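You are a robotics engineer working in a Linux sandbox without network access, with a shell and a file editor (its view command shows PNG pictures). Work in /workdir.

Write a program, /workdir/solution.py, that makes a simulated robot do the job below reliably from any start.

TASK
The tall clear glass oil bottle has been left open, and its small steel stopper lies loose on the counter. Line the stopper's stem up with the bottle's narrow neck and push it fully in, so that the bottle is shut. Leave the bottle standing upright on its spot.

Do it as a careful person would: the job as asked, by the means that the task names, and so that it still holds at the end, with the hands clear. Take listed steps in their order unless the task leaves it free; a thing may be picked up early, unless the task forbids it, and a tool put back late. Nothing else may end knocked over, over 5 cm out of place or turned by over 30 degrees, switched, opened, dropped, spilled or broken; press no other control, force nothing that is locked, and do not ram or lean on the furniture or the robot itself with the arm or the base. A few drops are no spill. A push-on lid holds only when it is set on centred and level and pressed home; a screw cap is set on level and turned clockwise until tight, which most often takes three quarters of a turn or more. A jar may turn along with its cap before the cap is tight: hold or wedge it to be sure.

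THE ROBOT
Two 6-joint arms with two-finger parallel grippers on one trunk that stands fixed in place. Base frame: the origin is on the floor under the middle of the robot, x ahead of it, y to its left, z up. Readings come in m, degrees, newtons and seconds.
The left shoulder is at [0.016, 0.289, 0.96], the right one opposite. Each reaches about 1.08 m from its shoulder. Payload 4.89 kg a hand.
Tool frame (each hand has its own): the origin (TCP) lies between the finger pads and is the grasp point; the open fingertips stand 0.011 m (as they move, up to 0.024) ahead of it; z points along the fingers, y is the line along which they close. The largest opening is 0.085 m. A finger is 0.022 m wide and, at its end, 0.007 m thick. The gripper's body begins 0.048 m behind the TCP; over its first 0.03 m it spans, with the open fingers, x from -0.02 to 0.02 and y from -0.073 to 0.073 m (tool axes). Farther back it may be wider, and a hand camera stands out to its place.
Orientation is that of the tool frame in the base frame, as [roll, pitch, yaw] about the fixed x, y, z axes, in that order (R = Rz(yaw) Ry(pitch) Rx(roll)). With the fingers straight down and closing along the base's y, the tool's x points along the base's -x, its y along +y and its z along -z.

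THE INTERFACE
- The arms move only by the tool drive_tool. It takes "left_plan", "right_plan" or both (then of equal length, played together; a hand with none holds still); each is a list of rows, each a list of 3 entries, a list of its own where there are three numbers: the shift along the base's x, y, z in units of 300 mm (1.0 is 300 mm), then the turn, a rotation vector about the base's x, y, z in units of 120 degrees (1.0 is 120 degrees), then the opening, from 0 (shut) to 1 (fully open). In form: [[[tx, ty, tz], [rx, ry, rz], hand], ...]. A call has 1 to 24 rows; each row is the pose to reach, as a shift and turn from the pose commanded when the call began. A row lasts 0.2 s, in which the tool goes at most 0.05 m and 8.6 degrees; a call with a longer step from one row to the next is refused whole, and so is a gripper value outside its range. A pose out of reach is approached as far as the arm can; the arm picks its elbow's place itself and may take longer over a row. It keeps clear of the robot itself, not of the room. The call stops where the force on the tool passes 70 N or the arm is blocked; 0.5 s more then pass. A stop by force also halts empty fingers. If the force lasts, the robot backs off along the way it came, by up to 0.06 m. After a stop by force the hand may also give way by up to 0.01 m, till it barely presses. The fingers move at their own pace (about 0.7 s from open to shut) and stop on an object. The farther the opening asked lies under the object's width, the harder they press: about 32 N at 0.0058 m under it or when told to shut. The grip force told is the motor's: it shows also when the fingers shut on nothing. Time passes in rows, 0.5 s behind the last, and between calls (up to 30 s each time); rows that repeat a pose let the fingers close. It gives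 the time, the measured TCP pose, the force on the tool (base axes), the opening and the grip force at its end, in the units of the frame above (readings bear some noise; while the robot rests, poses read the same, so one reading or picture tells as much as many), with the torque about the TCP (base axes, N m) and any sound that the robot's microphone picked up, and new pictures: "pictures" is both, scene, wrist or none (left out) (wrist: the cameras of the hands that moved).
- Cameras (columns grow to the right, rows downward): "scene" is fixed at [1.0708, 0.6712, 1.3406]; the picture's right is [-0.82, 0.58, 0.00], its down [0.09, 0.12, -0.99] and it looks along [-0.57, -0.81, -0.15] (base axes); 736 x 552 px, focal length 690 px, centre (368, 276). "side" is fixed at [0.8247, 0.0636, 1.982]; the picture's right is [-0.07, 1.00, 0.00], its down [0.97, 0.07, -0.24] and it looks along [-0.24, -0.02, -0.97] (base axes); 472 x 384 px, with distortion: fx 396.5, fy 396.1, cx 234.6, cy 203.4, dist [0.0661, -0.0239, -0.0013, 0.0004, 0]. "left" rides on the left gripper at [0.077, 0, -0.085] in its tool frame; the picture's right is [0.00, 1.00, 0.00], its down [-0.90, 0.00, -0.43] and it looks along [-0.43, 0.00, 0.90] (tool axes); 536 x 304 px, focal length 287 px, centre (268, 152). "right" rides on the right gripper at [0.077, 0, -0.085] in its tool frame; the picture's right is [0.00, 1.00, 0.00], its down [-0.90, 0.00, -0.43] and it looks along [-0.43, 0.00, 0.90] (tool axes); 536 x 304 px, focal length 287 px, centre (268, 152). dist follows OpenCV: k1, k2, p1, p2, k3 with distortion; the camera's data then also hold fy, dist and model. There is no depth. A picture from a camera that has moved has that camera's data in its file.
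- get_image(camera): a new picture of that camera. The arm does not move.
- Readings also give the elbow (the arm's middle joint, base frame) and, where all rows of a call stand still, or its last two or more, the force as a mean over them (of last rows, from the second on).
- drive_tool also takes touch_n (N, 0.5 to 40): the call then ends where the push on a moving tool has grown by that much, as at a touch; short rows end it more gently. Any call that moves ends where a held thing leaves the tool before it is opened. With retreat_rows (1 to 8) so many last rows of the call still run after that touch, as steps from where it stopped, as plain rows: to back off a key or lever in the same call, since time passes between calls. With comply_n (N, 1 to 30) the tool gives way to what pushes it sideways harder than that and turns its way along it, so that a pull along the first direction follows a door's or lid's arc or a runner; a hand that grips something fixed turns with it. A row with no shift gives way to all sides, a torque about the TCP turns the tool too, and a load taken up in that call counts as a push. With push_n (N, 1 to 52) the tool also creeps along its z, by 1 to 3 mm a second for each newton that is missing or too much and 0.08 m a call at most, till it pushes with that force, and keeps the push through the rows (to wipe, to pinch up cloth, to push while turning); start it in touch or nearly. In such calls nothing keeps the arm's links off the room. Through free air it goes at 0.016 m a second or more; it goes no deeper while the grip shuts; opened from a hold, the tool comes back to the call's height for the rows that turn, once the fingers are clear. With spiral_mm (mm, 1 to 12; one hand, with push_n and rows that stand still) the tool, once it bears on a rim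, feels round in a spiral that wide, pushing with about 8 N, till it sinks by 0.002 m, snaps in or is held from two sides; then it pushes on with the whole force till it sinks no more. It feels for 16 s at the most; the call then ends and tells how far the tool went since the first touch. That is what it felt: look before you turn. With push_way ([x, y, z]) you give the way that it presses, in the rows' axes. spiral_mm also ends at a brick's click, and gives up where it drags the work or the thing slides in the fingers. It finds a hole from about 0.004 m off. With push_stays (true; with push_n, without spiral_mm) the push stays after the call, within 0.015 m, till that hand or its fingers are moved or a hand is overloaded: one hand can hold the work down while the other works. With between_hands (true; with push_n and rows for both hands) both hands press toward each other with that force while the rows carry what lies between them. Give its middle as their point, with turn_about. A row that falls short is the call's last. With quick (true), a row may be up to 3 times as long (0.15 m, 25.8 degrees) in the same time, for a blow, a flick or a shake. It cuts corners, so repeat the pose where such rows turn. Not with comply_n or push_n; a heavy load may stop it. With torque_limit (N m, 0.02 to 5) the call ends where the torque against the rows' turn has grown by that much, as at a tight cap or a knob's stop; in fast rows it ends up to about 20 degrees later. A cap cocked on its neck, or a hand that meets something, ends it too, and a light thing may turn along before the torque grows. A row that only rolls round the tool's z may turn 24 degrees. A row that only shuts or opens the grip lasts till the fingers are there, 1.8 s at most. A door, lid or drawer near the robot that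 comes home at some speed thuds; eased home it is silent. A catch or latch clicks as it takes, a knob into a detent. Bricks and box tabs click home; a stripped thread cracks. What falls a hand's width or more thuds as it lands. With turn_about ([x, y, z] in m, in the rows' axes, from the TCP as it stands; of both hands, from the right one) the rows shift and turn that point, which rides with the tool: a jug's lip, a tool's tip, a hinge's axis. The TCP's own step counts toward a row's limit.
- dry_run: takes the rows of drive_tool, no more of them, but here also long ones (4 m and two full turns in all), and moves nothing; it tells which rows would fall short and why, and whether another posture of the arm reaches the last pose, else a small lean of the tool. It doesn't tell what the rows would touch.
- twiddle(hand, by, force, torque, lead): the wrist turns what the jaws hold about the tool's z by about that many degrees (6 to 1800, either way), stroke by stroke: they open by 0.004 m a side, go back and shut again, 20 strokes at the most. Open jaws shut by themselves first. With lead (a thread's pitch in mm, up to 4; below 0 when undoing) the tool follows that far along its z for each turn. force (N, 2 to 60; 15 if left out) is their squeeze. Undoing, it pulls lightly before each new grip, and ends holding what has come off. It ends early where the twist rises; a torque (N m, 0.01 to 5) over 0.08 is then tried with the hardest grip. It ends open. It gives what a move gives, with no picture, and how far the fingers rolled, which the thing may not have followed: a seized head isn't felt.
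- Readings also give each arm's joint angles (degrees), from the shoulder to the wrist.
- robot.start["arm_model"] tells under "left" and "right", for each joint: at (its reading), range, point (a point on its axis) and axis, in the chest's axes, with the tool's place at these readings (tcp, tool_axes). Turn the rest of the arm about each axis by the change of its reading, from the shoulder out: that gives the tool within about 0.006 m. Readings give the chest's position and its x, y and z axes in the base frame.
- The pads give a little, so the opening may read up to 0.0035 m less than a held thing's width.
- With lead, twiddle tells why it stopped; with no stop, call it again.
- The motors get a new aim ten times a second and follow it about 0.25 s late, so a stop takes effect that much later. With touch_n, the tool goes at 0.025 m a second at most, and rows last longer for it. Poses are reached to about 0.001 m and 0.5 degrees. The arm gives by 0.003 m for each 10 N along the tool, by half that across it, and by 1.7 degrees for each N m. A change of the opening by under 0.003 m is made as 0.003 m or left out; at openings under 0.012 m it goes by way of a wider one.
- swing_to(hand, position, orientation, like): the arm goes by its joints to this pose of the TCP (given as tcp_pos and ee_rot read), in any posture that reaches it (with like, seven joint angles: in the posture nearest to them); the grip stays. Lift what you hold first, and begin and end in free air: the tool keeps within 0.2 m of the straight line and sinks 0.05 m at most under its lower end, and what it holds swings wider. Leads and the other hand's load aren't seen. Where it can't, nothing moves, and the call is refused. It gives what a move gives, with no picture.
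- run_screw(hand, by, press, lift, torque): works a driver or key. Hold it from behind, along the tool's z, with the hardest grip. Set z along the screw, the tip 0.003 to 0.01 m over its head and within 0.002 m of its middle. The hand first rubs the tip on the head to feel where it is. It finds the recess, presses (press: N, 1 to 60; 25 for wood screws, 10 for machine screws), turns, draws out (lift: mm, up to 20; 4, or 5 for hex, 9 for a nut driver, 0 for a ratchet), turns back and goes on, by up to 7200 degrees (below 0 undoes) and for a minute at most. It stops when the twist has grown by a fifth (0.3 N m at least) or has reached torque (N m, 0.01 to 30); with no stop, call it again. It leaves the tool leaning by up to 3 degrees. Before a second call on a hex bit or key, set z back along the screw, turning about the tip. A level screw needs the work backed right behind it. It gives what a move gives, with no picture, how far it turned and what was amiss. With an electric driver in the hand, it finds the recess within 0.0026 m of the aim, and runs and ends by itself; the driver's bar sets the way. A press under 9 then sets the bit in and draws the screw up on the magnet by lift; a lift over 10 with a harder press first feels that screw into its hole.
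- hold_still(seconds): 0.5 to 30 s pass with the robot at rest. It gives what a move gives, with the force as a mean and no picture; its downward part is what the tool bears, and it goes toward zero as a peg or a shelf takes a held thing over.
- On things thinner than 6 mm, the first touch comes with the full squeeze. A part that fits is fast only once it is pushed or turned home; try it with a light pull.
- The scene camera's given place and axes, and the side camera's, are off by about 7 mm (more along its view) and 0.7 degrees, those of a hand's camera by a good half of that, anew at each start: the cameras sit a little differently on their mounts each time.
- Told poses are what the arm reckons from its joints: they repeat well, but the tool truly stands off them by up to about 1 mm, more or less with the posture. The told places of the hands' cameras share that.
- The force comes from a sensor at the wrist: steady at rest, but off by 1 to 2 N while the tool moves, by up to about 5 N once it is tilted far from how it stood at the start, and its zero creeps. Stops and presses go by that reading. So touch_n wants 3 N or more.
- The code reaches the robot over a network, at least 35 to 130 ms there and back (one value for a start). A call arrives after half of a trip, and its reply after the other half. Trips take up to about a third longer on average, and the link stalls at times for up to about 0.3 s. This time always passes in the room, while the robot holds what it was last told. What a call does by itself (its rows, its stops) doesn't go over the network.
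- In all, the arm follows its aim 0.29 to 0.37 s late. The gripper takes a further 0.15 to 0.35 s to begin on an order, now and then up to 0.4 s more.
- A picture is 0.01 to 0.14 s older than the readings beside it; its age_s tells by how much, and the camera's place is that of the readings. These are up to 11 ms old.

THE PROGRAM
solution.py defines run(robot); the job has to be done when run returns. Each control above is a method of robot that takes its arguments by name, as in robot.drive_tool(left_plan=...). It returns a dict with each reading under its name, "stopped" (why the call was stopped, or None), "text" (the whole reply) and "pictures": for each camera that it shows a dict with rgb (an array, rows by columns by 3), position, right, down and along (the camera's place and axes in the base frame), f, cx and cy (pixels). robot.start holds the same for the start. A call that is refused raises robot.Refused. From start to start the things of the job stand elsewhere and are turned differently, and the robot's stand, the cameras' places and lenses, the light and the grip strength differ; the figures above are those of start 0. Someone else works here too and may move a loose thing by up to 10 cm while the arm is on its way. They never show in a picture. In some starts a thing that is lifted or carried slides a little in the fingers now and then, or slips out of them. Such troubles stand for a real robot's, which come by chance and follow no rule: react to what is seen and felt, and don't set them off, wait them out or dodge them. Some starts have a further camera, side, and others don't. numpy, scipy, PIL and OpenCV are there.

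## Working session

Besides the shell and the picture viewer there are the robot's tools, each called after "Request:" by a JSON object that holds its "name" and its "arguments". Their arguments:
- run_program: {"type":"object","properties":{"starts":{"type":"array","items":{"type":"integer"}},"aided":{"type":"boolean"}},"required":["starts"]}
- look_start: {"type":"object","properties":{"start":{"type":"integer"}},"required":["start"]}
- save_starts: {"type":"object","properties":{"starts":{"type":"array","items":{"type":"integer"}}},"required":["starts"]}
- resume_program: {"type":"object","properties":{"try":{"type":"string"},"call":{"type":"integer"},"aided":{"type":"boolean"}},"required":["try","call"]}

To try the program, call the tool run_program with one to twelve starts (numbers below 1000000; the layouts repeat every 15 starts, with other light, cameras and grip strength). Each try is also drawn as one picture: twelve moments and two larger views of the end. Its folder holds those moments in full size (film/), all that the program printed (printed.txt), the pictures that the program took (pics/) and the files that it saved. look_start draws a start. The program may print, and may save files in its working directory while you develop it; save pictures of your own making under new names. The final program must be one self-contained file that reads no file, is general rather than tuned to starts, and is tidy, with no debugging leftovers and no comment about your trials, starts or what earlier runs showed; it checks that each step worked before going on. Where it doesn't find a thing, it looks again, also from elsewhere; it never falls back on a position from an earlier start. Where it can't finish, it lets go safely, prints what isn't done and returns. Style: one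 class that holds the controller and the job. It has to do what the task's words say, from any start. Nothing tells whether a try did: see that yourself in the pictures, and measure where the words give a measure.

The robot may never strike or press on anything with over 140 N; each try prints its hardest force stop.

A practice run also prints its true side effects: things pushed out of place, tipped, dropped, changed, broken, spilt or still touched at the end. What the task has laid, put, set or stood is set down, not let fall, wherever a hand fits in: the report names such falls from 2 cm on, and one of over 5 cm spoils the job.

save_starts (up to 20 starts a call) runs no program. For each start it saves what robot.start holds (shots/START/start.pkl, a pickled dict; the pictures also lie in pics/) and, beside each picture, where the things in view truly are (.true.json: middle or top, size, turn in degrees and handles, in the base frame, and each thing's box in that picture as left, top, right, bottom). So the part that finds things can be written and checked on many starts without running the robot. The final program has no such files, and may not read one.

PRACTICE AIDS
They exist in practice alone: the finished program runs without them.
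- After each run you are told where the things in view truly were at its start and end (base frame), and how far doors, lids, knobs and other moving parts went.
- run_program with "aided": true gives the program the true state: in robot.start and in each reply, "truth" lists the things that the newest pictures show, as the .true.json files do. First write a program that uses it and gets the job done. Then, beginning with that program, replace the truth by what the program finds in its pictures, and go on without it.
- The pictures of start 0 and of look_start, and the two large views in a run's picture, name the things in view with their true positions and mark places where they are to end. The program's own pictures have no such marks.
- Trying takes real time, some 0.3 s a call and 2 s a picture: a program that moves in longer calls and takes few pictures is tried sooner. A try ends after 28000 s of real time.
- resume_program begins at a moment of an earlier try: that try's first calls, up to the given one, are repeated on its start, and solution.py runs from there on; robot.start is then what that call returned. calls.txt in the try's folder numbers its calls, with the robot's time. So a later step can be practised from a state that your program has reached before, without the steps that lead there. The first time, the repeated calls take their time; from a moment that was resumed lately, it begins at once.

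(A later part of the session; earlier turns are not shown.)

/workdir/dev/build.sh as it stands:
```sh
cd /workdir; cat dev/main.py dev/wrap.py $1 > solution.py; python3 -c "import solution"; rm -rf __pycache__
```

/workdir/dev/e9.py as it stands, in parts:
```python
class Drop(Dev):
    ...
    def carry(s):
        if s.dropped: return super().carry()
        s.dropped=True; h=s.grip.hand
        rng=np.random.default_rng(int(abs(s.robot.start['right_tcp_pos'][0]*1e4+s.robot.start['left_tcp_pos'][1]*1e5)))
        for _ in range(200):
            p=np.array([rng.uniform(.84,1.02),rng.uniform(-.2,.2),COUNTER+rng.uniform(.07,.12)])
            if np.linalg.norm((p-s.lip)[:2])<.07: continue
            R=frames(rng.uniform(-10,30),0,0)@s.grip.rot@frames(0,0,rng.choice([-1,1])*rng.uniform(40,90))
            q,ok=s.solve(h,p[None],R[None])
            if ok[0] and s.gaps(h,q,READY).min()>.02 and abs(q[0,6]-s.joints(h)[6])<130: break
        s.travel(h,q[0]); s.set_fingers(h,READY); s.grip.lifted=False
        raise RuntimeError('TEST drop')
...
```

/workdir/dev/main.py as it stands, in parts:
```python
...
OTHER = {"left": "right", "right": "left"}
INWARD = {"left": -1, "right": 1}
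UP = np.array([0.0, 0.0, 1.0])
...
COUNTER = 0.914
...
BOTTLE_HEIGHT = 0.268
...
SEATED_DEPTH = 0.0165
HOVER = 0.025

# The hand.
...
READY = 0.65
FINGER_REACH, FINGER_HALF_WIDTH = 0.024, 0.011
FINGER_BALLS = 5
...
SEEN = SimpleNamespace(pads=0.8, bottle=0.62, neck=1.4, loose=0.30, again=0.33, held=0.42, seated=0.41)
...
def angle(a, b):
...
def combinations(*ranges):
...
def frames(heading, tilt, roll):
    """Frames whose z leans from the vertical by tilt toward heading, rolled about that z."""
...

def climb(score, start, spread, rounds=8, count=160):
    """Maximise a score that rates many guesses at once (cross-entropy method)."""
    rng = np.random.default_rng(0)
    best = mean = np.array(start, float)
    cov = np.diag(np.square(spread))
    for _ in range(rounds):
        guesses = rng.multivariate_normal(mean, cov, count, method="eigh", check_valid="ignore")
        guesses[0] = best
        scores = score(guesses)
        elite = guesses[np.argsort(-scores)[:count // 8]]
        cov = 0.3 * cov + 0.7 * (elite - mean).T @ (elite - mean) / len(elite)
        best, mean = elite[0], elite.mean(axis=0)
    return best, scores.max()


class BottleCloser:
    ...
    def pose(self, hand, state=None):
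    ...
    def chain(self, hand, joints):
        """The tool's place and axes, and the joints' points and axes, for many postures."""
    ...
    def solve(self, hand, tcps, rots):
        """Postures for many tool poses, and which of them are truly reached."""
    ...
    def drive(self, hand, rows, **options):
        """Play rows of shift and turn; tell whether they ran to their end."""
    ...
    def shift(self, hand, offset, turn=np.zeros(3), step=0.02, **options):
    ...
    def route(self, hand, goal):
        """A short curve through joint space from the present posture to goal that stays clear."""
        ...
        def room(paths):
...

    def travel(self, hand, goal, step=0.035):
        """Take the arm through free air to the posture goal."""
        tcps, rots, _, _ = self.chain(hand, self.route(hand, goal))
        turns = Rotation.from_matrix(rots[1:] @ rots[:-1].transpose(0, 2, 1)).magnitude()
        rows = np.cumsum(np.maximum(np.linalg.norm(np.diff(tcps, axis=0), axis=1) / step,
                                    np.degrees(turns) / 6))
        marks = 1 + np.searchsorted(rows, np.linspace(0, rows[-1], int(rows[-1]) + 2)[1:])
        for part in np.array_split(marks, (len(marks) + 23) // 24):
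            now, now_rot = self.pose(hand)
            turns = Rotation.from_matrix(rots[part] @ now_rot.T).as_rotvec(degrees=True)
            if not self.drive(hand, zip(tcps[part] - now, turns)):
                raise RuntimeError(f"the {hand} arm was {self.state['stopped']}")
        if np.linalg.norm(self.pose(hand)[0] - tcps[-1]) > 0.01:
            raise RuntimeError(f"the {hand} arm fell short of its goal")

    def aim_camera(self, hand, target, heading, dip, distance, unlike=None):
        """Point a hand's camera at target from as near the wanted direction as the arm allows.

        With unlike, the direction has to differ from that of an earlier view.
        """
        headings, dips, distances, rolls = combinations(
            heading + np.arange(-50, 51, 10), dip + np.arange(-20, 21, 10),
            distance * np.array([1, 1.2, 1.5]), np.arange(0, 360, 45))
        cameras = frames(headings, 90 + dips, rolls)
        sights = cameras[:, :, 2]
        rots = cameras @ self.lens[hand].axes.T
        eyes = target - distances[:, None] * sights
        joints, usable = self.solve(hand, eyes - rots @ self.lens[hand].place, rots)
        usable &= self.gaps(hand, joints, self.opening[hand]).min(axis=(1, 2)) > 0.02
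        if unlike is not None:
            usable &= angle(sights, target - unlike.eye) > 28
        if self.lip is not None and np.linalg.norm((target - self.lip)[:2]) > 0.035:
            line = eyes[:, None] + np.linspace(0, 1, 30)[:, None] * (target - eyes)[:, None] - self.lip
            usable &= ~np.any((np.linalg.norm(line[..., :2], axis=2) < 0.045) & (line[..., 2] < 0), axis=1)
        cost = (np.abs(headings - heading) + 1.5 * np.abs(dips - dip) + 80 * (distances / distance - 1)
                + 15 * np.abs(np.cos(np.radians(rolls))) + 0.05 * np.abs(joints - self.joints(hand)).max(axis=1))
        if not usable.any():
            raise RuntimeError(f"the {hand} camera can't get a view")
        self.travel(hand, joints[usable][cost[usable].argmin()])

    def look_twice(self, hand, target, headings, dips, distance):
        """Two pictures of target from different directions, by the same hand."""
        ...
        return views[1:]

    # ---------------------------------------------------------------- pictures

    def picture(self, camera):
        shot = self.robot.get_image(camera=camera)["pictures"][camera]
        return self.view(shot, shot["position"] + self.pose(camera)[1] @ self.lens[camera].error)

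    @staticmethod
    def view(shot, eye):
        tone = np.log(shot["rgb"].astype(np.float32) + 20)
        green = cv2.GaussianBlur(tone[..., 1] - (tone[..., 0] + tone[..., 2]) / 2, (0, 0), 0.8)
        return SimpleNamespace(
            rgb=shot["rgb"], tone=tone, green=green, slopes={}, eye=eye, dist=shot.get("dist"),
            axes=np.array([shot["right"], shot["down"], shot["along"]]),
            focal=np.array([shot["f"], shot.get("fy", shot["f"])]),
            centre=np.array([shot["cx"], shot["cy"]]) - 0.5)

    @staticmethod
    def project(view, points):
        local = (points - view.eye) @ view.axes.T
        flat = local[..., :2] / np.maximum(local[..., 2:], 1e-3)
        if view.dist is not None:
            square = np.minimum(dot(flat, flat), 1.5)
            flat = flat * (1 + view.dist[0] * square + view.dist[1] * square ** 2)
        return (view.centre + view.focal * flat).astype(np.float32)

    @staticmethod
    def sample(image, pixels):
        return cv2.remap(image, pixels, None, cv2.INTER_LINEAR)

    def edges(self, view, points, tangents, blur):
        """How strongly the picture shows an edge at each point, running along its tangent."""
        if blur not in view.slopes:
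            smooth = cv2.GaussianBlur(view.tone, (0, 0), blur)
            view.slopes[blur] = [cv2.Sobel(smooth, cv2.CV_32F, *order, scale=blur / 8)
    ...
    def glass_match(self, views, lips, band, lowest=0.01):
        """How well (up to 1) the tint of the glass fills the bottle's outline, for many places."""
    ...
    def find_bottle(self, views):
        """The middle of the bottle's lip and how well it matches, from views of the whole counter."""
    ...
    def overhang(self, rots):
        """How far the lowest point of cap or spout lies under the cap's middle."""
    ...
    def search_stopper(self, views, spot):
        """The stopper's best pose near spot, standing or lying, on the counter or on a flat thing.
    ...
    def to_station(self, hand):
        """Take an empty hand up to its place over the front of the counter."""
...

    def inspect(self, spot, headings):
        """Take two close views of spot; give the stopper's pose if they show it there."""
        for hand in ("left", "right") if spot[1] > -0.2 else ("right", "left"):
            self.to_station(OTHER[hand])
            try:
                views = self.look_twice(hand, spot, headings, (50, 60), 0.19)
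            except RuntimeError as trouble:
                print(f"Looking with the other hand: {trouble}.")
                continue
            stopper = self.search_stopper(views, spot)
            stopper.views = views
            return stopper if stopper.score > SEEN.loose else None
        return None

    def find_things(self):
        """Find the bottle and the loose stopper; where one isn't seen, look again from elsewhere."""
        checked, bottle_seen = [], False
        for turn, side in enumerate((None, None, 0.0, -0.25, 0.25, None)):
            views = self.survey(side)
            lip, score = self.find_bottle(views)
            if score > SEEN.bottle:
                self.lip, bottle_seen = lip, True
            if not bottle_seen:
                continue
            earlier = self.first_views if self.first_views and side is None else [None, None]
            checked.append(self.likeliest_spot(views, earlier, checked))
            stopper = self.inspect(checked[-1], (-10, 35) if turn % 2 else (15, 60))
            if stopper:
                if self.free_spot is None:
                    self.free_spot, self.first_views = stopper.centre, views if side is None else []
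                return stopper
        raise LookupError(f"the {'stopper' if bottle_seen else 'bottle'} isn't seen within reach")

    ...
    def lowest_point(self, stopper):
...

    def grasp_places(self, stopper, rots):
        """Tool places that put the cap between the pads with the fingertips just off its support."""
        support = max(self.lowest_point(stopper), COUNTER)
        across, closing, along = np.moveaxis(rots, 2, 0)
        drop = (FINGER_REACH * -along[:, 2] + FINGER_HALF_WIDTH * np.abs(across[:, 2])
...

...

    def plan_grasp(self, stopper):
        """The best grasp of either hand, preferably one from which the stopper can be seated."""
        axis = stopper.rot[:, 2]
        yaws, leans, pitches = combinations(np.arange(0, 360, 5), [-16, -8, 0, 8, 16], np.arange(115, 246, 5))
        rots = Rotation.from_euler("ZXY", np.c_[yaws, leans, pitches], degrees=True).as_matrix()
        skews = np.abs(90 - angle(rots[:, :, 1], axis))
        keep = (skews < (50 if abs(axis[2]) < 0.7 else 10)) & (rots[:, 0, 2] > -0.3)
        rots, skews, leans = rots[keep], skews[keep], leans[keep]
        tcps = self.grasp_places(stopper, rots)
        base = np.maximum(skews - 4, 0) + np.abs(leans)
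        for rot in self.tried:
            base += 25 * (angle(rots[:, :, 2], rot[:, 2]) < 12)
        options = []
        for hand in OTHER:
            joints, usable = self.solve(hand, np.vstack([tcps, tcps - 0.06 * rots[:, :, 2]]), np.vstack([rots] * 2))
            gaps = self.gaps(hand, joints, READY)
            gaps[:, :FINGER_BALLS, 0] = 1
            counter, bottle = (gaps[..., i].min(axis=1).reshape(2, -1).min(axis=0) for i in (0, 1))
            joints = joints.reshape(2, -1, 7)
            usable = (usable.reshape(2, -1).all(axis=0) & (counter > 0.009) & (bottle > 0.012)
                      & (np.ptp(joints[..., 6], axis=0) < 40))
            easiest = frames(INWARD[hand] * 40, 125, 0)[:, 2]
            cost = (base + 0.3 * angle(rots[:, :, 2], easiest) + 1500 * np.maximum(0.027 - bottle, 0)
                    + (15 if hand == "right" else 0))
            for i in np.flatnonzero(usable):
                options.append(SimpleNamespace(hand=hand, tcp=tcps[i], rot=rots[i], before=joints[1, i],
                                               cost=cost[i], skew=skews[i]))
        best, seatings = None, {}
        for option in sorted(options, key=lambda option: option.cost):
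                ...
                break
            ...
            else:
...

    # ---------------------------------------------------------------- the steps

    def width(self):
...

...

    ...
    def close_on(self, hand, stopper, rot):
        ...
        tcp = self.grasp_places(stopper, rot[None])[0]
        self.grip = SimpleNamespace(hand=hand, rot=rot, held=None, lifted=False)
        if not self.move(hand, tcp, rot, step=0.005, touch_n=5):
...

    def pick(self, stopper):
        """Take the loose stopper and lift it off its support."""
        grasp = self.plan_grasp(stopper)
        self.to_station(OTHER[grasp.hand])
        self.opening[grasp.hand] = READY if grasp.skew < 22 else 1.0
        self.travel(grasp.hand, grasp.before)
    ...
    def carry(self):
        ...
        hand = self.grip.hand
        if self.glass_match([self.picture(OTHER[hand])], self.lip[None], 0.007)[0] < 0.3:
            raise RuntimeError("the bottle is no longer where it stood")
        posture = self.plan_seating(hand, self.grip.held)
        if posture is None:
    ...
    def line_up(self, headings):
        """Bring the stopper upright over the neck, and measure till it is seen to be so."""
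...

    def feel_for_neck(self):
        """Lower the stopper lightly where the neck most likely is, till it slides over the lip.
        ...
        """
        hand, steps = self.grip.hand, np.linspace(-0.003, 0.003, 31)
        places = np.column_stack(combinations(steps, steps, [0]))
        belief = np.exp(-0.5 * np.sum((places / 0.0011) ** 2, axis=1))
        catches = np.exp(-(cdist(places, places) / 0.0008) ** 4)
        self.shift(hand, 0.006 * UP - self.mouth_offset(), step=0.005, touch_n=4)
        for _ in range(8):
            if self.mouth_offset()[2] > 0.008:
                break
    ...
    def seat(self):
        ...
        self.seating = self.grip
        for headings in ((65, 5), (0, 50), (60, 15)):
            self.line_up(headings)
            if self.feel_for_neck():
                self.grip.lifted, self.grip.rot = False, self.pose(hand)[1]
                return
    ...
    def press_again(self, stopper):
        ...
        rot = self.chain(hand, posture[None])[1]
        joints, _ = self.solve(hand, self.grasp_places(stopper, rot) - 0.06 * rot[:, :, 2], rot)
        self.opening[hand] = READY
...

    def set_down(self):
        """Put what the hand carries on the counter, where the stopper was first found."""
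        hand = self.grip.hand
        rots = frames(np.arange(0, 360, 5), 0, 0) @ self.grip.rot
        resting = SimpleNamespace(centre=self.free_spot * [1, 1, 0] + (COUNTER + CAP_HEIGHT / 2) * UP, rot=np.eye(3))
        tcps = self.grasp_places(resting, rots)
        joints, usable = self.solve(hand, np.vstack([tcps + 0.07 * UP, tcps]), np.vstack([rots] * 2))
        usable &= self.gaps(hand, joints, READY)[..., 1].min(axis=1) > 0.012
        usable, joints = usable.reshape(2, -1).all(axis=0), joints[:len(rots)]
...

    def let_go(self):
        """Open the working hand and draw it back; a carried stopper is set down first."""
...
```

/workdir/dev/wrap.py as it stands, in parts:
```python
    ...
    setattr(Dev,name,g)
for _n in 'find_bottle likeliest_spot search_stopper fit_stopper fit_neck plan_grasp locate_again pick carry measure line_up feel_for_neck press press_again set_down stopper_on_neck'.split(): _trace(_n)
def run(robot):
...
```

```bash
cd /workdir; python3 - <<'E'
p='dev/main.py'; s=open(p).read()
def rep(a,b,n=1):
    global s
    assert s.count(a)==n,(s.count(a),a)
    s=s.replace(a,b)
def between(a,b,new):
    global s
    i=s.index(a); j=s.index(b,i)
    s=s[:i]+new+s[j:]

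rep('''def climb(''','''def hand_frames(leans):
    """Tool frames that point downward in all ways, with the pads' line leaning by one of leans."""
    angles = combinations(np.arange(0, 360, 5), leans, np.arange(115, 246, 5))
    rots = Rotation.from_euler("ZXY", np.column_stack(angles), degrees=True).as_matrix()
    return rots[rots[:, 0, 2] > -0.3]


def climb(''')

between('''    def travel(self''','''    def aim_camera''','''    def travel(self, hand, goal, step=0.035):
        """Take the arm through free air to the posture goal; near the counter it ends gently."""
        tcps, rots, _, _ = self.chain(hand, self.route(hand, goal))
        turns = Rotation.from_matrix(rots[1:] @ rots[:-1].transpose(0, 2, 1)).magnitude()
        rows = np.cumsum(np.maximum(np.linalg.norm(np.diff(tcps, axis=0), axis=1) / step,
                                    np.degrees(turns) / 6))
        marks = 1 + np.searchsorted(rows, np.linspace(0, rows[-1], int(rows[-1]) + 2)[1:])
        brisk = len(marks) - (3 if tcps[-1, 2] < COUNTER + 0.15 else 0)
        parts = [(marks[first:min(first + 24, brisk)], {}) for first in range(0, brisk, 24)]
        if brisk < len(marks):
            parts.append((marks[-3:], {"touch_n": 10}))
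        for part, options in parts:
            now, now_rot = self.pose(hand)
            turns = Rotation.from_matrix(rots[part] @ now_rot.T).as_rotvec(degrees=True)
            if not self.drive(hand, zip(tcps[part] - now, turns), **options):
                raise RuntimeError(f"the {hand} arm met something on its way")
        if np.linalg.norm(self.pose(hand)[0] - tcps[-1]) > 0.01:
            raise RuntimeError(f"the {hand} arm fell short of its goal")

''')

between('''    def inspect(self''','''    def find_things''','''    def inspect(self, spot, headings):
        """Take two close views of spot; give the stopper's pose if they show it there.

        Spots far to the side are looked at from the middle, where the hand has room.
        """
        headings = np.multiply(headings, -1 if abs(spot[1]) > 0.2 else 1)
        for hand in ("left", "right") if spot[1] > -0.2 else ("right", "left"):
            self.to_station(OTHER[hand])
            try:
                views = self.look_twice(hand, spot, headings, (50, 60), 0.19)
            except RuntimeError as trouble:
                print(f"No close view: {trouble}.")
                continue
            stopper = self.search_stopper(views, spot)
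            return stopper if stopper.score > SEEN.loose else None
        return None

    def follow_bottle(self, viewer):
        """Check from the viewer's station that the bottle stands where it stood; else find it anew."""
        self.to_station(viewer)
        if self.glass_match([self.picture(viewer)], self.lip[None], 0.007)[0] < 0.45:
            middle = self.lip - BOTTLE_HEIGHT / 2 * UP
            lip, score = self.find_bottle(self.look_twice(viewer, middle, (5, 55), (40, 40), 0.5))
            if score > SEEN.bottle:
                self.lip = lip
            self.to_station(viewer)

''')

between('''    def grasp_places(self''','''    @staticmethod
    def held(''','''    @staticmethod
    def finger_drop(rots):
        """How far the fingers' lowest corner gets under the TCP while they shut."""
        across, closing, along = np.abs(rots[:, 2]).T
        return FINGER_REACH * along + FINGER_HALF_WIDTH * across + 0.028 * closing

    def grasp_places(self, stopper, rots):
        """Tool places that put the cap between the pads, its mouth free and the fingertips just off its support."""
        height = max(self.lowest_point(stopper), COUNTER) + 0.0008 + self.finger_drop(rots)
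        closing, along = rots[:, :, 1], rots[:, :, 2]
        rising = UP - closing[:, 2:] * closing
        tcps = stopper.centre + 0.004 * stopper.rot[:, 2] - 0.007 * along
        return tcps + rising / rising[:, 2:] * (height - tcps[:, 2])[:, None]

    @staticmethod
    def in_front(tcps, rots):
        """The tool places from which the hand reaches in to grasps."""
        return tcps - 0.052 * rots[:, :, 2] + 0.012 * UP

''')

between('''    def plan_grasp(self''','''        best, seatings = None''','''    def plan_grasp(self, stopper):
        """The best grasp of either hand, preferably one from which the stopper can be seated."""
        axis = stopper.rot[:, 2]
        rots = hand_frames([-16, -8, 0, 8, 16])
        skews = np.abs(90 - angle(rots[:, :, 1], axis))
        keep = skews < (50 if abs(axis[2]) < 0.7 else 10)
        rots, skews = rots[keep], skews[keep]
        tcps = self.grasp_places(stopper, rots)
        base = np.maximum(skews - 4, 0) + np.abs(90 - angle(rots[:, :, 1], UP))
        for rot in self.tried:
            base += 25 * (angle(rots[:, :, 2], rot[:, 2]) < 12)
        options = []
        for hand in OTHER:
            joints, usable = self.solve(hand, np.vstack([tcps, self.in_front(tcps, rots)]), np.vstack([rots] * 2))
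            gaps = self.gaps(hand, joints, READY)
            gaps[:, :FINGER_BALLS, 0] = 1
            support, bottle = (gaps[..., i].min(axis=1).reshape(2, -1).min(axis=0) for i in (0, 1))
            support -= max(self.lowest_point(stopper) - COUNTER, 0)
            joints = joints.reshape(2, -1, 7)
            usable = (usable.reshape(2, -1).all(axis=0) & (support > 0.007) & (bottle > 0.012)
                      & (np.ptp(joints[..., 6], axis=0) < 40))
            easiest = frames(INWARD[hand] * 40, 125, 0)[:, 2]
            cost = (base + 0.3 * angle(rots[:, :, 2], easiest) + 1500 * np.maximum(0.027 - bottle, 0)
                    + 1000 * np.maximum(0.022 - support, 0) + (15 if hand == "right" else 0))
            for i in np.flatnonzero(usable):
                options.append(SimpleNamespace(hand=hand, tcp=tcps[i], rot=rots[i], before=joints[1, i],
                                               cost=cost[i], skew=skews[i]))
''')

rep('''    # ---------------------------------------------------------------- the steps
''','''    def plan_set_down(self):
        """A posture over a free spot from which the held stopper is lowered onto the counter.

        It is best stood up, else laid with its spout toward the robot, so that it can be taken well.
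        Failing both, it goes back to where it was taken from.
        """
        hand, held = self.grip.hand, self.grip.held
        rots = hand_frames([0])
        axes = rots @ held.rot[:, 2]
        tcps = self.free_spot - rots @ held.centre
        resting = self.overhang(rots @ held.rot) - (rots @ held.centre)[:, 2]
        fall = np.maximum(self.finger_drop(rots) - resting, 0)
        tcps[:, 2] = COUNTER + resting + fall
        lying = 20 + np.abs(angle(axes, UP) - 108) + 0.5 * angle(axes * [1, 1, 0], np.array([-1, 0, 0]))
        cost = np.r_[np.minimum(4 * angle(axes, UP), lying) + 3000 * fall, 1000]
        tcps, rots = np.vstack([tcps, self.grip.tcp]), np.vstack([rots, [self.grip.rot]])
        joints, usable = self.solve(hand, np.vstack([tcps + LOWERING * UP, tcps]), np.vstack([rots] * 2))
        gaps = self.gaps(hand, joints, READY)
        usable &= (gaps[:, FINGER_BALLS:, 0].min(axis=1) > 0.005) & (gaps[..., 1].min(axis=1) > 0.01)
        usable, joints = usable.reshape(2, -1).all(axis=0), joints[:len(rots)]
        if not usable.any():
            raise RuntimeError("there is no place within reach to put the stopper")
        cost += 0.1 * np.abs(joints - self.joints(hand)).max(axis=1)
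        return joints[usable][cost[usable].argmin()]

    # ---------------------------------------------------------------- the steps
''')
rep("HOVER = 0.025\n","HOVER, LOWERING = 0.025, 0.06\n")
rep("self.grip = SimpleNamespace(hand=hand, rot=rot, held=None, lifted=False)","self.grip = SimpleNamespace(hand=hand, tcp=tcp, rot=rot, held=None, lifted=False)")
rep('''        grasp = self.plan_grasp(stopper)
        self.to_station(OTHER[grasp.hand])
''','''        grasp = self.plan_grasp(stopper)
        self.to_station(OTHER[grasp.hand])
''')
rep('''        if self.glass_match([self.picture(OTHER[hand])], self.lip[None], 0.007)[0] < 0.3:
            raise RuntimeError("the bottle is no longer where it stood")
''','''        self.follow_bottle(OTHER[hand])
''')
between('''    def set_down(self''','''    def let_go''','''    def set_down(self):
        """Put what the hand carries on the counter."""
        hand = self.grip.hand
        self.follow_bottle(OTHER[hand])
        self.travel(hand, self.plan_set_down(), step=0.025)
        self.shift(hand, -(LOWERING + 0.006) * UP, step=0.004, touch_n=3)

''')
rep("joints, _ = self.solve(hand, self.grasp_places(stopper, rot) - 0.06 * rot[:, :, 2], rot)","joints, _ = self.solve(hand, self.in_front(self.grasp_places(stopper, rot), rot), rot)")
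rep("self.grip.lifted, self.grip.rot = False, self.pose(hand)[1]","self.grip.lifted = False")
rep('''    def feel_for_neck(self):''','''    def feel_for_neck(self, doubt, touches):''')
rep('''        hand, steps = self.grip.hand, np.linspace(-0.003, 0.003, 31)''','''        hand, steps = self.grip.hand, np.linspace(-0.0045, 0.0045, 46)''')
rep("np.sum((places / 0.0011) ** 2, axis=1)","np.sum((places / doubt) ** 2, axis=1)")
rep("        for _ in range(8):\n            if self.mouth","        for _ in range(touches):\n            if self.mouth")
rep('''        for headings in ((65, 5), (0, 50), (60, 15)):
            self.line_up(headings)
            if self.feel_for_neck():''','''        for headings, doubt, touches in (((65, 5), 0.0011, 8), ((0, 50), 0.0016, 14), ((60, 15), 0.0022, 22)):
            self.line_up(headings)
            if self.feel_for_neck(doubt, touches):''')
open(p,'w').write(s)
E
python3 dev/t_plan.py
```

```text
0 [ 0.85 -0.07] [0.89 0.12] left -40 35 2.3 [ 24.42  75.56 298.06] [ 18.  44.   0.  82. 178.  72. 167.] seat -45 [  1.  32.   0.  61. 139.  56. 151.] 1.4
1 [ 0.9  -0.07] [0.95 0.02] left -35 35 17.2 [ 23.58  18.13 302.24] [ 18.  49.   0.  72. 175.  76. 170.] seat -45 [  9.  50.   0.  32. 131.  61. 157.] 1.5
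2 [ 0.85 -0.07] [0.88 0.16] left -40 35 2.4 [ 24.42 106.24 298.06] [ 18.  44.   0.  82. 178.  72. 167.] seat -45 [ -2.  29.   0.  65. 139.  54. 149.] 1.3
3 [ 0.9  -0.07] [0.92 0.14] left -40 35 2.2 [ 24.67  79.08 309.54] [ 16.  49.   0.  72. 173.  71. 166.] seat -45 [  1.  36.   0.  55. 136.  55. 151.] 1.3
4 [ 0.9  -0.07] [0.92 0.19] left -40 35 2.4 [ 24.67 110.68 309.54] [ 16.  49.   0.  72. 173.  71. 166.] seat -45 [ -4.  35.   0.  55. 134.  52. 147.] 1.4
5 [ 0.85 -0.07] [0.87 0.13] left -40 35 2.3 [ 24.42  77.55 298.06] [ 18.  44.   0.  82. 178.  72. 167.] seat -45 [  1.  30.   0.  65. 140.  55. 151.] 1.3
6 [ 0.9  -0.12] [0.93 0.08] left -40 35 2.1 [ 24.01  75.63 295.37] [ 20.  52.   0.  66. 171.  74. 168.] seat -45 [  5.  41.   0.  47. 136.  58. 154.] 1.4
7 [ 0.85 -0.07] [0.89 0.18] left -40 35 2.5 [ 24.42 126.76 298.06] [ 18.  44.   0.  82. 178.  72. 167.] seat -45 [ -3.  31.   0.  63. 137.  52. 147.] 1.3
8 [ 0.85 -0.07] [0.87 0.06] left -20 55 9.6 [ 30.8   27.96 257.31] [ 24.  44.   0.  65. 144.  92.   4.] seat -45 [ 10.  40.   0.  35. 105.  71. -30.] 1.5
9 [ 0.9  -0.07] [0.95 0.05] left -40 35 2.5 [ 24.67  27.96 309.54] [ 16.  49.   0.  72. 173.  71. 166.] seat -45 [  7.  47.   0.  36. 131.  60. 156.] 1.4
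10 [ 0.9  -0.12] [0.93 0.  ] left -29 35 17.0 [ 24.54  27.09 279.89] [ 24.  52.   0.  66. 173.  85. 167.] seat -45 [ 11.  47.   0.  35. 132.  62. 159.] 1.6
11 [ 0.9  -0.07] [0.98 0.01] left -40 35 3.4 [ 24.67  36.06 309.54] [ 16.  49.   0.  72. 173.  71. 166.] seat -40 [ 11.  58.   0.  16. 125.  66. 162.] 1.5
12 [ 0.85 -0.07] [0.91 0.19] left -40 35 2.6 [ 24.42 139.3  298.06] [ 18.  44.   0.  82. 178.  72. 167.] seat -45 [ -4.  33.   0.  60. 136.  52. 147.] 1.4
13 [ 0.9  -0.07] [0.94 0.02] right 40 35 18.3 [ 27.36  75.97 429.98] [  5.  42.   0.  84. 176.  62. 158.] seat 45 [ 12.  51.   0.  30. 131.  64. 160.] 1.6
14 [ 0.85 -0.07] [0.89 0.07] left -40 35 2.3 [ 24.42  30.39 298.06] [ 18.  44.   0.  82. 178.  72. 167.] seat -45 [  6.  35.   0.  56. 140.  59. 155.] 1.5
```

```bash
cd /workdir; sed -i 's/rng.uniform(.84,1.02)/rng.uniform(.82,.97)/' dev/e9.py; sed -i 's/press_again set_down/press_again plan_set_down follow_bottle set_down/' dev/wrap.py; sh dev/build.sh dev/e9.py
```

```text
(no output)
```

Request:
{"name": "run_program", "arguments": {"starts": [8,9,13,11,12,14], "aided": true}}

```text
start 8: the program ran to its end; ended at 255 s after 103 calls; force stops 0; side effects: none; picture: runs/018_start8/film.png
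truly, at the start (base frame, m): glass oil bottle middle [0.868, 0.06, 1.048], turned 160.0 degrees
truly, at the end (base frame, m): glass oil bottle middle [0.868, 0.06, 1.048], turned 160.0 degrees
truly, parts that move: cutlery drawer slides from 0 (shut) to 420 (open) mm: 0 at the start, 0 to 0 on the way, 0 at the end; kitchen scale tare button slides from 0 (shut) to 2 (open) mm: -0 at the start, -0 to -0 on the way, -0 at the end; mixing drawer slides from 0 (shut) to 420 (open) mm: 0 at the start, 0 to 0 on the way, 0 at the end; dial turns from 0 (shut) to 355 (open) degrees: 0 at the start, 0 to 0 on the way, 0 at the end; pantry drawer slides from 0 (shut) to 420 (open) mm: 0 at the start, 0 to 0 on the way, 0 at the end
Trying again: TEST drop.
landed [0.932, 0.124, 0.922] 116
Giving up: the stopper isn't seen within reach.
Not done: the stopper isn't seen to be home in the bottle.

start 9: the program ran to its end; ended at 248 s after 110 calls; force stops 0; side effects: none; picture: runs/018_start9/film.png
truly, at the start (base frame, m): glass oil bottle middle [0.952, 0.051, 1.048], turned -59.0 degrees
truly, at the end (base frame, m): glass oil bottle middle [0.952, 0.051, 1.048], turned -59.0 degrees; oil bottle stopper middle [0.952, 0.051, 1.197], turned 43.0 degrees
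truly, parts that move: cutlery drawer slides from 0 (shut) to 420 (open) mm: 0 at the start, 0 to 0 on the way, 0 at the end; kitchen scale tare button slides from 0 (shut) to 2 (open) mm: -0 at the start, -0 to -0 on the way, -0 at the end; linen drawer slides from 0 (shut) to 420 (open) mm: 0 at the start, 0 to 0 on the way, 0 at the end
Trying again: TEST drop.
landed [0.86, -0.16, 0.929] 90
Trying again: the stopper can't be stood on the neck from this grasp.
The bottle is shut.

start 13: the program ran to its end; ended at 247 s after 106 calls; force stops 0; side effects: none; picture: runs/018_start13/film.png
truly, at the start (base frame, m): glass oil bottle middle [0.938, 0.022, 1.048], turned 90.0 degrees
truly, at the end (base frame, m): glass oil bottle middle [0.938, 0.022, 1.048], turned 90.0 degrees; oil bottle stopper middle [0.938, 0.022, 1.197], turned 77.0 degrees
truly, parts that move: cutlery drawer slides from 0 (shut) to 420 (open) mm: 0 at the start, 0 to 0 on the way, 0 at the end; kitchen scale tare button slides from 0 (shut) to 2 (open) mm: -0 at the start, -0 to -0 on the way, -0 at the end; dial turns from 0 (shut) to 355 (open) degrees: 0 at the start, 0 to 0 on the way, 0 at the end; linen drawer slides from 0 (shut) to 420 (open) mm: 0 at the start, 0 to 0 on the way, 0 at the end
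Trying again: TEST drop.
landed [0.96, 0.123, 0.929] 90
Trying again: the stopper can't be stood on the neck from this grasp.
The bottle is shut.

start 11: the program ran to its end; ended at 230 s after 96 calls; force stops 0; side effects: none; picture: runs/018_start11/film.png
truly, at the start (base frame, m): glass oil bottle middle [0.979, 0.01, 1.048], turned -87.0 degrees
truly, at the end (base frame, m): glass oil bottle middle [0.979, 0.01, 1.048], turned -87.0 degrees; oil bottle stopper middle [0.979, 0.01, 1.197], turned -138.0 degrees
truly, parts that move: cutlery drawer slides from 0 (shut) to 420 (open) mm: 0 at the start, 0 to 0 on the way, 0 at the end; kitchen scale tare button slides from 0 (shut) to 2 (open) mm: -0 at the start, -0 to -0 on the way, -0 at the end; linen drawer slides from 0 (shut) to 420 (open) mm: 0 at the start, 0 to 0 on the way, 0 at the end; pantry drawer slides from 0 (shut) to 420 (open) mm: 0 at the start, 0 to 0 on the way, 0 at the end
Trying again: TEST drop.
landed [0.991, -0.197, 0.922] 116
Trying again: the fingers don't hold the stopper by its cap.
The bottle is shut.

start 12: the program ran to its end; ended at 157 s after 73 calls; force stops 0; side effects: none; picture: runs/018_start12/film.png
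truly, at the start (base frame, m): glass oil bottle middle [0.905, 0.188, 1.048], turned 83.0 degrees
truly, at the end (base frame, m): glass oil bottle middle [0.905, 0.188, 1.048], turned 83.0 degrees; oil bottle stopper middle [0.905, 0.188, 1.197], turned -94.0 degrees
truly, parts that move: cutlery drawer slides from 0 (shut) to 420 (open) mm: 0 at the start, 0 to 0 on the way, 0 at the end; kitchen scale tare button slides from 0 (shut) to 2 (open) mm: -0 at the start, -0 to -0 on the way, -0 at the end
Trying again: the left arm met something on its way.
landed [0.892, -0.048, 0.952] 6
The bottle is shut.

start 14: the program ran to its end; ended at 224 s after 102 calls; force stops 0; side effects: none; picture: runs/018_start14/film.png
truly, at the start (base frame, m): glass oil bottle middle [0.891, 0.068, 1.048], turned 17.0 degrees
truly, at the end (base frame, m): glass oil bottle middle [0.891, 0.068, 1.048], turned 17.0 degrees; oil bottle stopper middle [0.891, 0.068, 1.197], turned 126.0 degrees
truly, parts that move: cutlery drawer slides from 0 (shut) to 420 (open) mm: 0 at the start, 0 to 0 on the way, 0 at the end; kitchen scale tare button slides from 0 (shut) to 2 (open) mm: -0 at the start, -0 to -0 on the way, -0 at the end; linen drawer slides from 0 (shut) to 420 (open) mm: 0 at the start, 0 to 0 on the way, 0 at the end; pantry drawer slides from 0 (shut) to 420 (open) mm: 0 at the start, 0 to 0 on the way, 0 at the end
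Trying again: TEST drop.
landed [1.032, -0.231, 0.943] 106
Trying again: there is no clear way for the right arm.
The bottle is shut.
```

```bash
cd /workdir; grep -v "^ drive" runs/018_start8/log.txt | cut -c1-260 | tail -52; echo; grep -n -B3 -A3 "stopped in" runs/018_start12/log.txt | cut -c1-220 | head -40
```

```text
find_bottle ((v2 v3)) -> ([0.8669 0.0597 1.182 ] 0.8965) [0.4s]
likeliest_spot ((v2 v3) (None None) ()) -> [ 0.848 -0.072  0.929] [0.1s]
pic 4 left [ 0.7338 -0.0422  1.069 ] [ 0.6204 -0.1681 -0.7661] [([0.868, 0.06, 1.048], 160.0, 0), ([0.85, -0.07, 0.946], -90.0, 0)]
pic 5 left [0.7898 0.0295 1.0698] [ 0.3223 -0.5555 -0.7665] [([0.868, 0.06, 1.048], 160.0, 0), ([0.85, -0.07, 0.946], -90.0, 0)]
search_stopper ((v4 v5) [ 0.848 -0.072  0.929]) -> {centre=[ 0.8511 -0.0715  0.9219] rot=z[-0.006  0.024  1.   ] score=0.3674} [6.2s]
plan_grasp ({centre=[ 0.8511 -0.0715  0.9219] rot=z[-0.006  0.024  1.   ] score=0.3674}) -> {hand=left tcp=[ 0.8473 -0.07    0.9408] rot=z[ 0.539 -0.196 -0.819] before=[ 24.  45.   0.  64. 144.  93.   4.] cost=9.712 skew=1.206} [1.5s]
pic 6 left [ 0.7202 -0.0257  1.0182] [ 0.8194 -0.2978 -0.4899] [([0.868, 0.06, 1.048], 160.0, 0), ([0.85, -0.07, 0.946], -90.0, 0)]
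fit_stopper ((v6) [ 0.8511 -0.0715  0.9219] z[-0.006  0.024  1.   ] 0.003 2 10) -> {centre=[ 0.8525 -0.0711  0.9219] rot=z[-0.045  0.015  0.999] score=0.4528} [0.2s]
locate_again (left {centre=[ 0.8511 -0.0715  0.9219] rot=z[-0.006  0.024  1.   ] score=0.3674}) -> {centre=[ 0.8483 -0.0697  0.9249] rot=z[-0.045  0.015  0.999] score=0.4528} [0.2s]
pick ({centre=[ 0.8511 -0.0715  0.9219] rot=z[-0.006  0.024  1.   ] score=0.3674}) -> None [1.7s]
pic 7 left [0.5745 0.2697 1.3431] [ 0.6011 -0.4742 -0.6433] [([0.868, 0.06, 1.048], 160.0, 0)]
pic 8 right [ 0.5758 -0.2672  1.3464] [ 0.5996  0.477  -0.6425] [([0.868, 0.06, 1.048], 160.0, 0)]
find_bottle ((v7 v8)) -> ([0.867  0.0604 1.182 ] 0.8942) [0.5s]
likeliest_spot ((v7 v8) (v2 v3) ()) -> [0.896 0.144 0.946] [0.1s]
pic 9 left [0.7821 0.173  1.0869] [ 0.6225 -0.16   -0.7661] [([0.868, 0.06, 1.048], 160.0, 0), ([0.932, 0.124, 0.922], -134.0, 116)]
pic 10 left [0.8653 0.2286 1.1066] [ 0.1754 -0.4642 -0.8681] [([0.868, 0.06, 1.048], 160.0, 0), ([0.932, 0.124, 0.922], -134.0, 116)]
search_stopper ((v9 v10) [0.896 0.144 0.946]) -> {centre=[0.9159 0.136  0.933 ] rot=z[ 0.565 -0.702 -0.434] score=0.2602} [6.5s]
pic 11 left [0.5749 0.27   1.342 ] [ 0.6028 -0.473  -0.6426] [([0.868, 0.06, 1.048], 160.0, 0)]
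pic 12 right [ 0.5749 -0.2659  1.3463] [ 0.6039  0.4717 -0.6426] [([0.868, 0.06, 1.048], 160.0, 0)]
find_bottle ((v11 v12)) -> ([0.8673 0.06   1.182 ] 0.8959) [0.5s]
likeliest_spot ((v11 v12) (v2 v3) ([0.896 0.144 0.946])) -> [0.964 0.384 0.946] [0.1s]
pic 13 left [0.8483 0.4029 1.0861] [ 0.6365 -0.1101 -0.7633] [([0.868, 0.06, 1.048], 160.0, 0), ([0.932, 0.124, 0.922], -134.0, 116)]
pic 14 left [0.8995 0.3182 1.1053] [ 0.3555  0.3571 -0.8637] [([0.868, 0.06, 1.048], 160.0, 0), ([0.932, 0.124, 0.922], -134.0, 116)]
search_stopper ((v13 v14) [0.964 0.384 0.946]) -> {centre=[0.9637 0.3809 0.9693] rot=z[ 0.553  0.252 -0.794] score=0.2405} [6.6s]
pic 15 left [0.6081 0.0539 1.3322] [ 0.6328 -0.1104 -0.7664] [([0.868, 0.06, 1.048], 160.0, 0), ([0.932, 0.124, 0.922], -134.0, 116)]
pic 16 right [ 0.6264 -0.1097  1.3342] [ 0.6033  0.2231 -0.7656] [([0.868, 0.06, 1.048], 160.0, 0), ([0.932, 0.124, 0.922], -134.0, 116)]
find_bottle ((v15 v16)) -> ([0.8696 0.0589 1.182 ] 0.924) [0.4s]
likeliest_spot ((v15 v16) (None None) ([0.896 0.144 0.946] [0.964 0.384 0.946])) -> [0.696 0.008 0.929] [0.1s]
pic 17 left [0.5827 0.0384 1.07  ] [ 0.6172 -0.1703 -0.7683] [([0.868, 0.06, 1.048], 160.0, 0), ([0.932, 0.124, 0.922], -134.0, 116)]
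pic 18 left [0.665  0.0949 1.0875] [ 0.1718 -0.4749 -0.8631] [([0.868, 0.06, 1.048], 160.0, 0), ([0.932, 0.124, 0.922], -134.0, 116)]
search_stopper ((v17 v18) [0.696 0.008 0.929]) -> {centre=[ 0.68   -0.0214  0.9361] rot=z[ 0.254 -0.926 -0.279] score=0.1788} [7.4s]
pic 19 left [ 0.6463 -0.0935  1.333 ] [ 0.5573 -0.3145 -0.7685] [([0.868, 0.06, 1.048], 160.0, 0), ([0.932, 0.124, 0.922], -134.0, 116)]
pic 20 right [ 0.6248 -0.356   1.3335] [ 0.6068  0.2225 -0.7631] [([0.868, 0.06, 1.048], 160.0, 0), ([0.932, 0.124, 0.922], -134.0, 116)]
find_bottle ((v19 v20)) -> ([0.8763 0.0727 1.182 ] 0.4385) [0.4s]
likeliest_spot ((v19 v20) (None None) ([0.896 0.144 0.946] [0.964 0.384 0.946] [0.696 0.008 0.929])) -> [ 0.988 -0.304  0.929] [0.1s]
pic 21 right [ 0.8756 -0.3225  1.0715] [ 0.6367  0.1129 -0.7628] [([0.868, 0.06, 1.048], 160.0, 0), ([0.932, 0.124, 0.922], -134.0, 116)]
pic 22 right [ 0.9176 -0.238   1.0843] [ 0.3536 -0.3514 -0.8669] [([0.868, 0.06, 1.048], 160.0, 0), ([0.932, 0.124, 0.922], -134.0, 116)]
search_stopper ((v21 v22) [ 0.988 -0.304  0.929]) -> {centre=[ 0.989  -0.2959  0.9375] rot=z[ 0.741 -0.536 -0.403] score=0.2847} [7.2s]
pic 23 left [0.6217 0.3578 1.3324] [ 0.6067 -0.2206 -0.7637] [([0.868, 0.06, 1.048], 160.0, 0), ([0.932, 0.124, 0.922], -134.0, 116)]
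pic 24 right [0.6176 0.1426 1.3273] [ 0.6052  0.2185 -0.7655] [([0.868, 0.06, 1.048], 160.0, 0), ([0.932, 0.124, 0.922], -134.0, 116)]
find_bottle ((v23 v24)) -> ([0.8633 0.0636 1.182 ] 0.6827) [0.4s]
likeliest_spot ((v23 v24) (None None) ([0.896 0.144 0.946] [0.964 0.384 0.946] [0.696 0.008 0.929] [ 0.988 -0.304  0.929])) -> [0.692 0.248 0.929] [0.1s]
pic 25 left [0.5792 0.2159 1.0706] [ 0.6169  0.1697 -0.7685] [([0.868, 0.06, 1.048], 160.0, 0), ([0.932, 0.124, 0.922], -134.0, 116)]
pic 26 left [0.662  0.1601 1.0875] [ 0.1687  0.4722 -0.8652] [([0.868, 0.06, 1.048], 160.0, 0), ([0.932, 0.124, 0.922], -134.0, 116)]
search_stopper ((v25 v26) [0.692 0.248 0.929]) -> {centre=[0.6828 0.2625 0.9281] rot=z[-0.078 -0.962  0.261] score=0.2242} [7.7s]
pic 27 left [0.5743 0.2702 1.3432] [ 0.6025 -0.473  -0.6429] [([0.868, 0.06, 1.048], 160.0, 0)]
pic 28 right [ 0.5754 -0.2669  1.346 ] [ 0.6052  0.4739 -0.6397] [([0.868, 0.06, 1.048], 160.0, 0)]
find_bottle ((v27 v28)) -> ([0.8672 0.0601 1.182 ] 0.901) [0.5s]
likeliest_spot ((v27 v28) (v2 v3) ([0.896 0.144 0.946] [0.964 0.384 0.946] [0.696 0.008 0.929] [ 0.988 -0.304  0.929] [0.692 0.248 0.929])) -> [0.936 0.14  0.929] [0.1s]
pic 29 left [0.82   0.1179 1.0688] [ 0.6377  0.1099 -0.7624] [([0.868, 0.06, 1.048], 160.0, 0), ([0.932, 0.124, 0.922], -134.0, 116)]
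pic 30 left [0.8724 0.2035 1.088 ] [ 0.3537 -0.3484 -0.868 ] [([0.868, 0.06, 1.048], 160.0, 0), ([0.932, 0.124, 0.922], -134.0, 116)]
search_stopper ((v29 v30) [0.936 0.14  0.929]) -> {centre=[0.9171 0.136  0.9326] rot=z[ 0.598 -0.656 -0.461] score=0.2869} [7.6s]

25- drive left 1  39.5 [0.8442, -0.0668, 0.9379] [179.5, -55.0, -39.5] F [-0.3, 1.6, 0.8] w 0.0292  
26- drive left 3  40.8 [0.8443, -0.0668, 0.9679] [179.5, -55.0, -39.5] F [-0.2, 1.3, 0.1] w 0.0292  
27-pick ({centre=[ 0.8481 -0.0702  0.9243] rot=z[-0.005  0.023  1.   ] score=0.3817}) -> None [1.7s]
28: drive left 9  42.6 [0.8939, -0.0632, 0.9771] [-145.0, -44.2, -75.3] F [-0.3, 0.9, 0.8] w 0.0068 stopped in row 5 (left hand): the held thing left the tool; the comman 
29- drive right 1  43.5 [0.6535, -0.2094, 1.3023] [179.7, 24.4, -142.2] F [-3.0, -2.0, -0.6] w 0.0852  
30-pic 7 right [ 0.5725 -0.272   1.348 ] [ 0.6008  0.4729 -0.6445] [([0.905, 0.188, 1.048], 83.0, 0), ([0.892, -0.048, 0.952], -85.0, 6)]
31-follow_bottle (right) -> None [0.0s]
32-plan_set_down () -> [ 16.  48.   0.  70. 168.  63. 159.] [0.2s]
33- drive left 2  44.9 [0.8756, -0.0651, 0.9839] [-157.0, -49.9, -67.3] F [-0.1, 1.0, 0.4] w 0.0068  
34- drive left 3 {'touch_n': 10} 47.0 [0.8441, -0.0659, 0.9979] [-179.7, -55.3, -49.9] F [-0.1, 1.3, 0.2] w 0.0068  
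35: drive left 17 {'touch_n': 3} 49.1 [0.8438, -0.0656, 0.9763] [-179.7, -55.2, -49.9] F [0.2, 1.6, 1.7] w 0.0068 stopped in row 8 (left hand): the force on the tool changed by as much 
36-set_down () -> None [0.3s]
37- drive left 1  50.7 [0.8447, -0.066, 0.9763] [-179.8, -55.2, -49.9] F [-0.1, 1.6, 0.7] w 0.0552  
38- drive left 4 {'touch_n': 10} 54.2 [0.8073, -0.022, 1.0161] [-179.8, -55.2, -49.9] F [-0.1, 1.5, 0.5] w 0.0552  
--
93- drive left 1  122.7 [0.9003, 0.193, 1.2073] [-179.8, -57.8, -45.0] F [0.3, 0.8, 1.0] w 0.0292  
94- drive left 6 {'touch_n': 4} 124.7 [0.9011, 0.1931, 1.1975] [-179.8, -57.8, -45.0] F [0.3, 0.7, 0.6] w 0.0292  
95-feel_for_neck (0.0011 8) -> True [0.1s]
96: drive left 12 {'touch_n': 22.0} 127.9 [0.9001, 0.193, 1.187] [-179.5, -58.3, -45.3] F [0.8, 0.3, 3.4] w 0.0292 stopped in row 12 (left hand): the force on the tool changed by as muc snap
97- drive left 1  128.8 [0.9008, 0.1927, 1.187] [-179.7, -58.2, -45.2] F [0.3, 0.4, 3.2] w 0.0292  
98-press () -> None [0.0s]
99- drive left 1  130.4 [0.901, 0.1928, 1.1865] [-179.8, -57.9, -45.2] F [0.5, 1.0, 1.0] w 0.0552  
```

```bash
cd /workdir; python3 dev/t_search.py runs/018_start8 runs/018_start14 runs/018_start11
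```

```text
t8 9 [0.9  0.14 0.95] [915.93 135.97 932.98] 116.0 0.26 ([0.932, 0.124, 0.922], 116)
t8 13 [0.96 0.38 0.95] [963.71 380.94 969.28] 143.0 0.24 ([0.932, 0.124, 0.922], 116)
t8 17 [0.7  0.01 0.93] [679.97 -21.4  936.09] 106.0 0.18 ([0.932, 0.124, 0.922], 116)
t8 21 [ 0.99 -0.3   0.93] [ 989.02 -295.9   937.51] 114.0 0.28 ([0.932, 0.124, 0.922], 116)
t8 25 [0.69 0.25 0.93] [682.82 262.52 928.15] 75.0 0.22 ([0.932, 0.124, 0.922], 116)
t8 29 [0.94 0.14 0.93] [917.07 136.01 932.65] 117.0 0.29 ([0.932, 0.124, 0.922], 116)
14 9 [ 1.06 -0.24  0.95] [1052.77 -238.32  948.21] 110.0 0.44 ([1.032, -0.231, 0.943], 106)
14 16 [ 0.86 -0.07  0.93] [850.82 -78.97 929.83] 106.0 0.41 ([0.829, -0.075, 0.926], 104)
11 9 [ 0.98 -0.18  0.93] [ 980.34 -182.99  931.98] 115.0 0.48 ([0.991, -0.197, 0.922], 116)
11 15 [ 0.9  -0.07  0.93] [896.33 -70.31 931.96] 119.0 0.43 ([0.877, -0.079, 0.922], 116)
```

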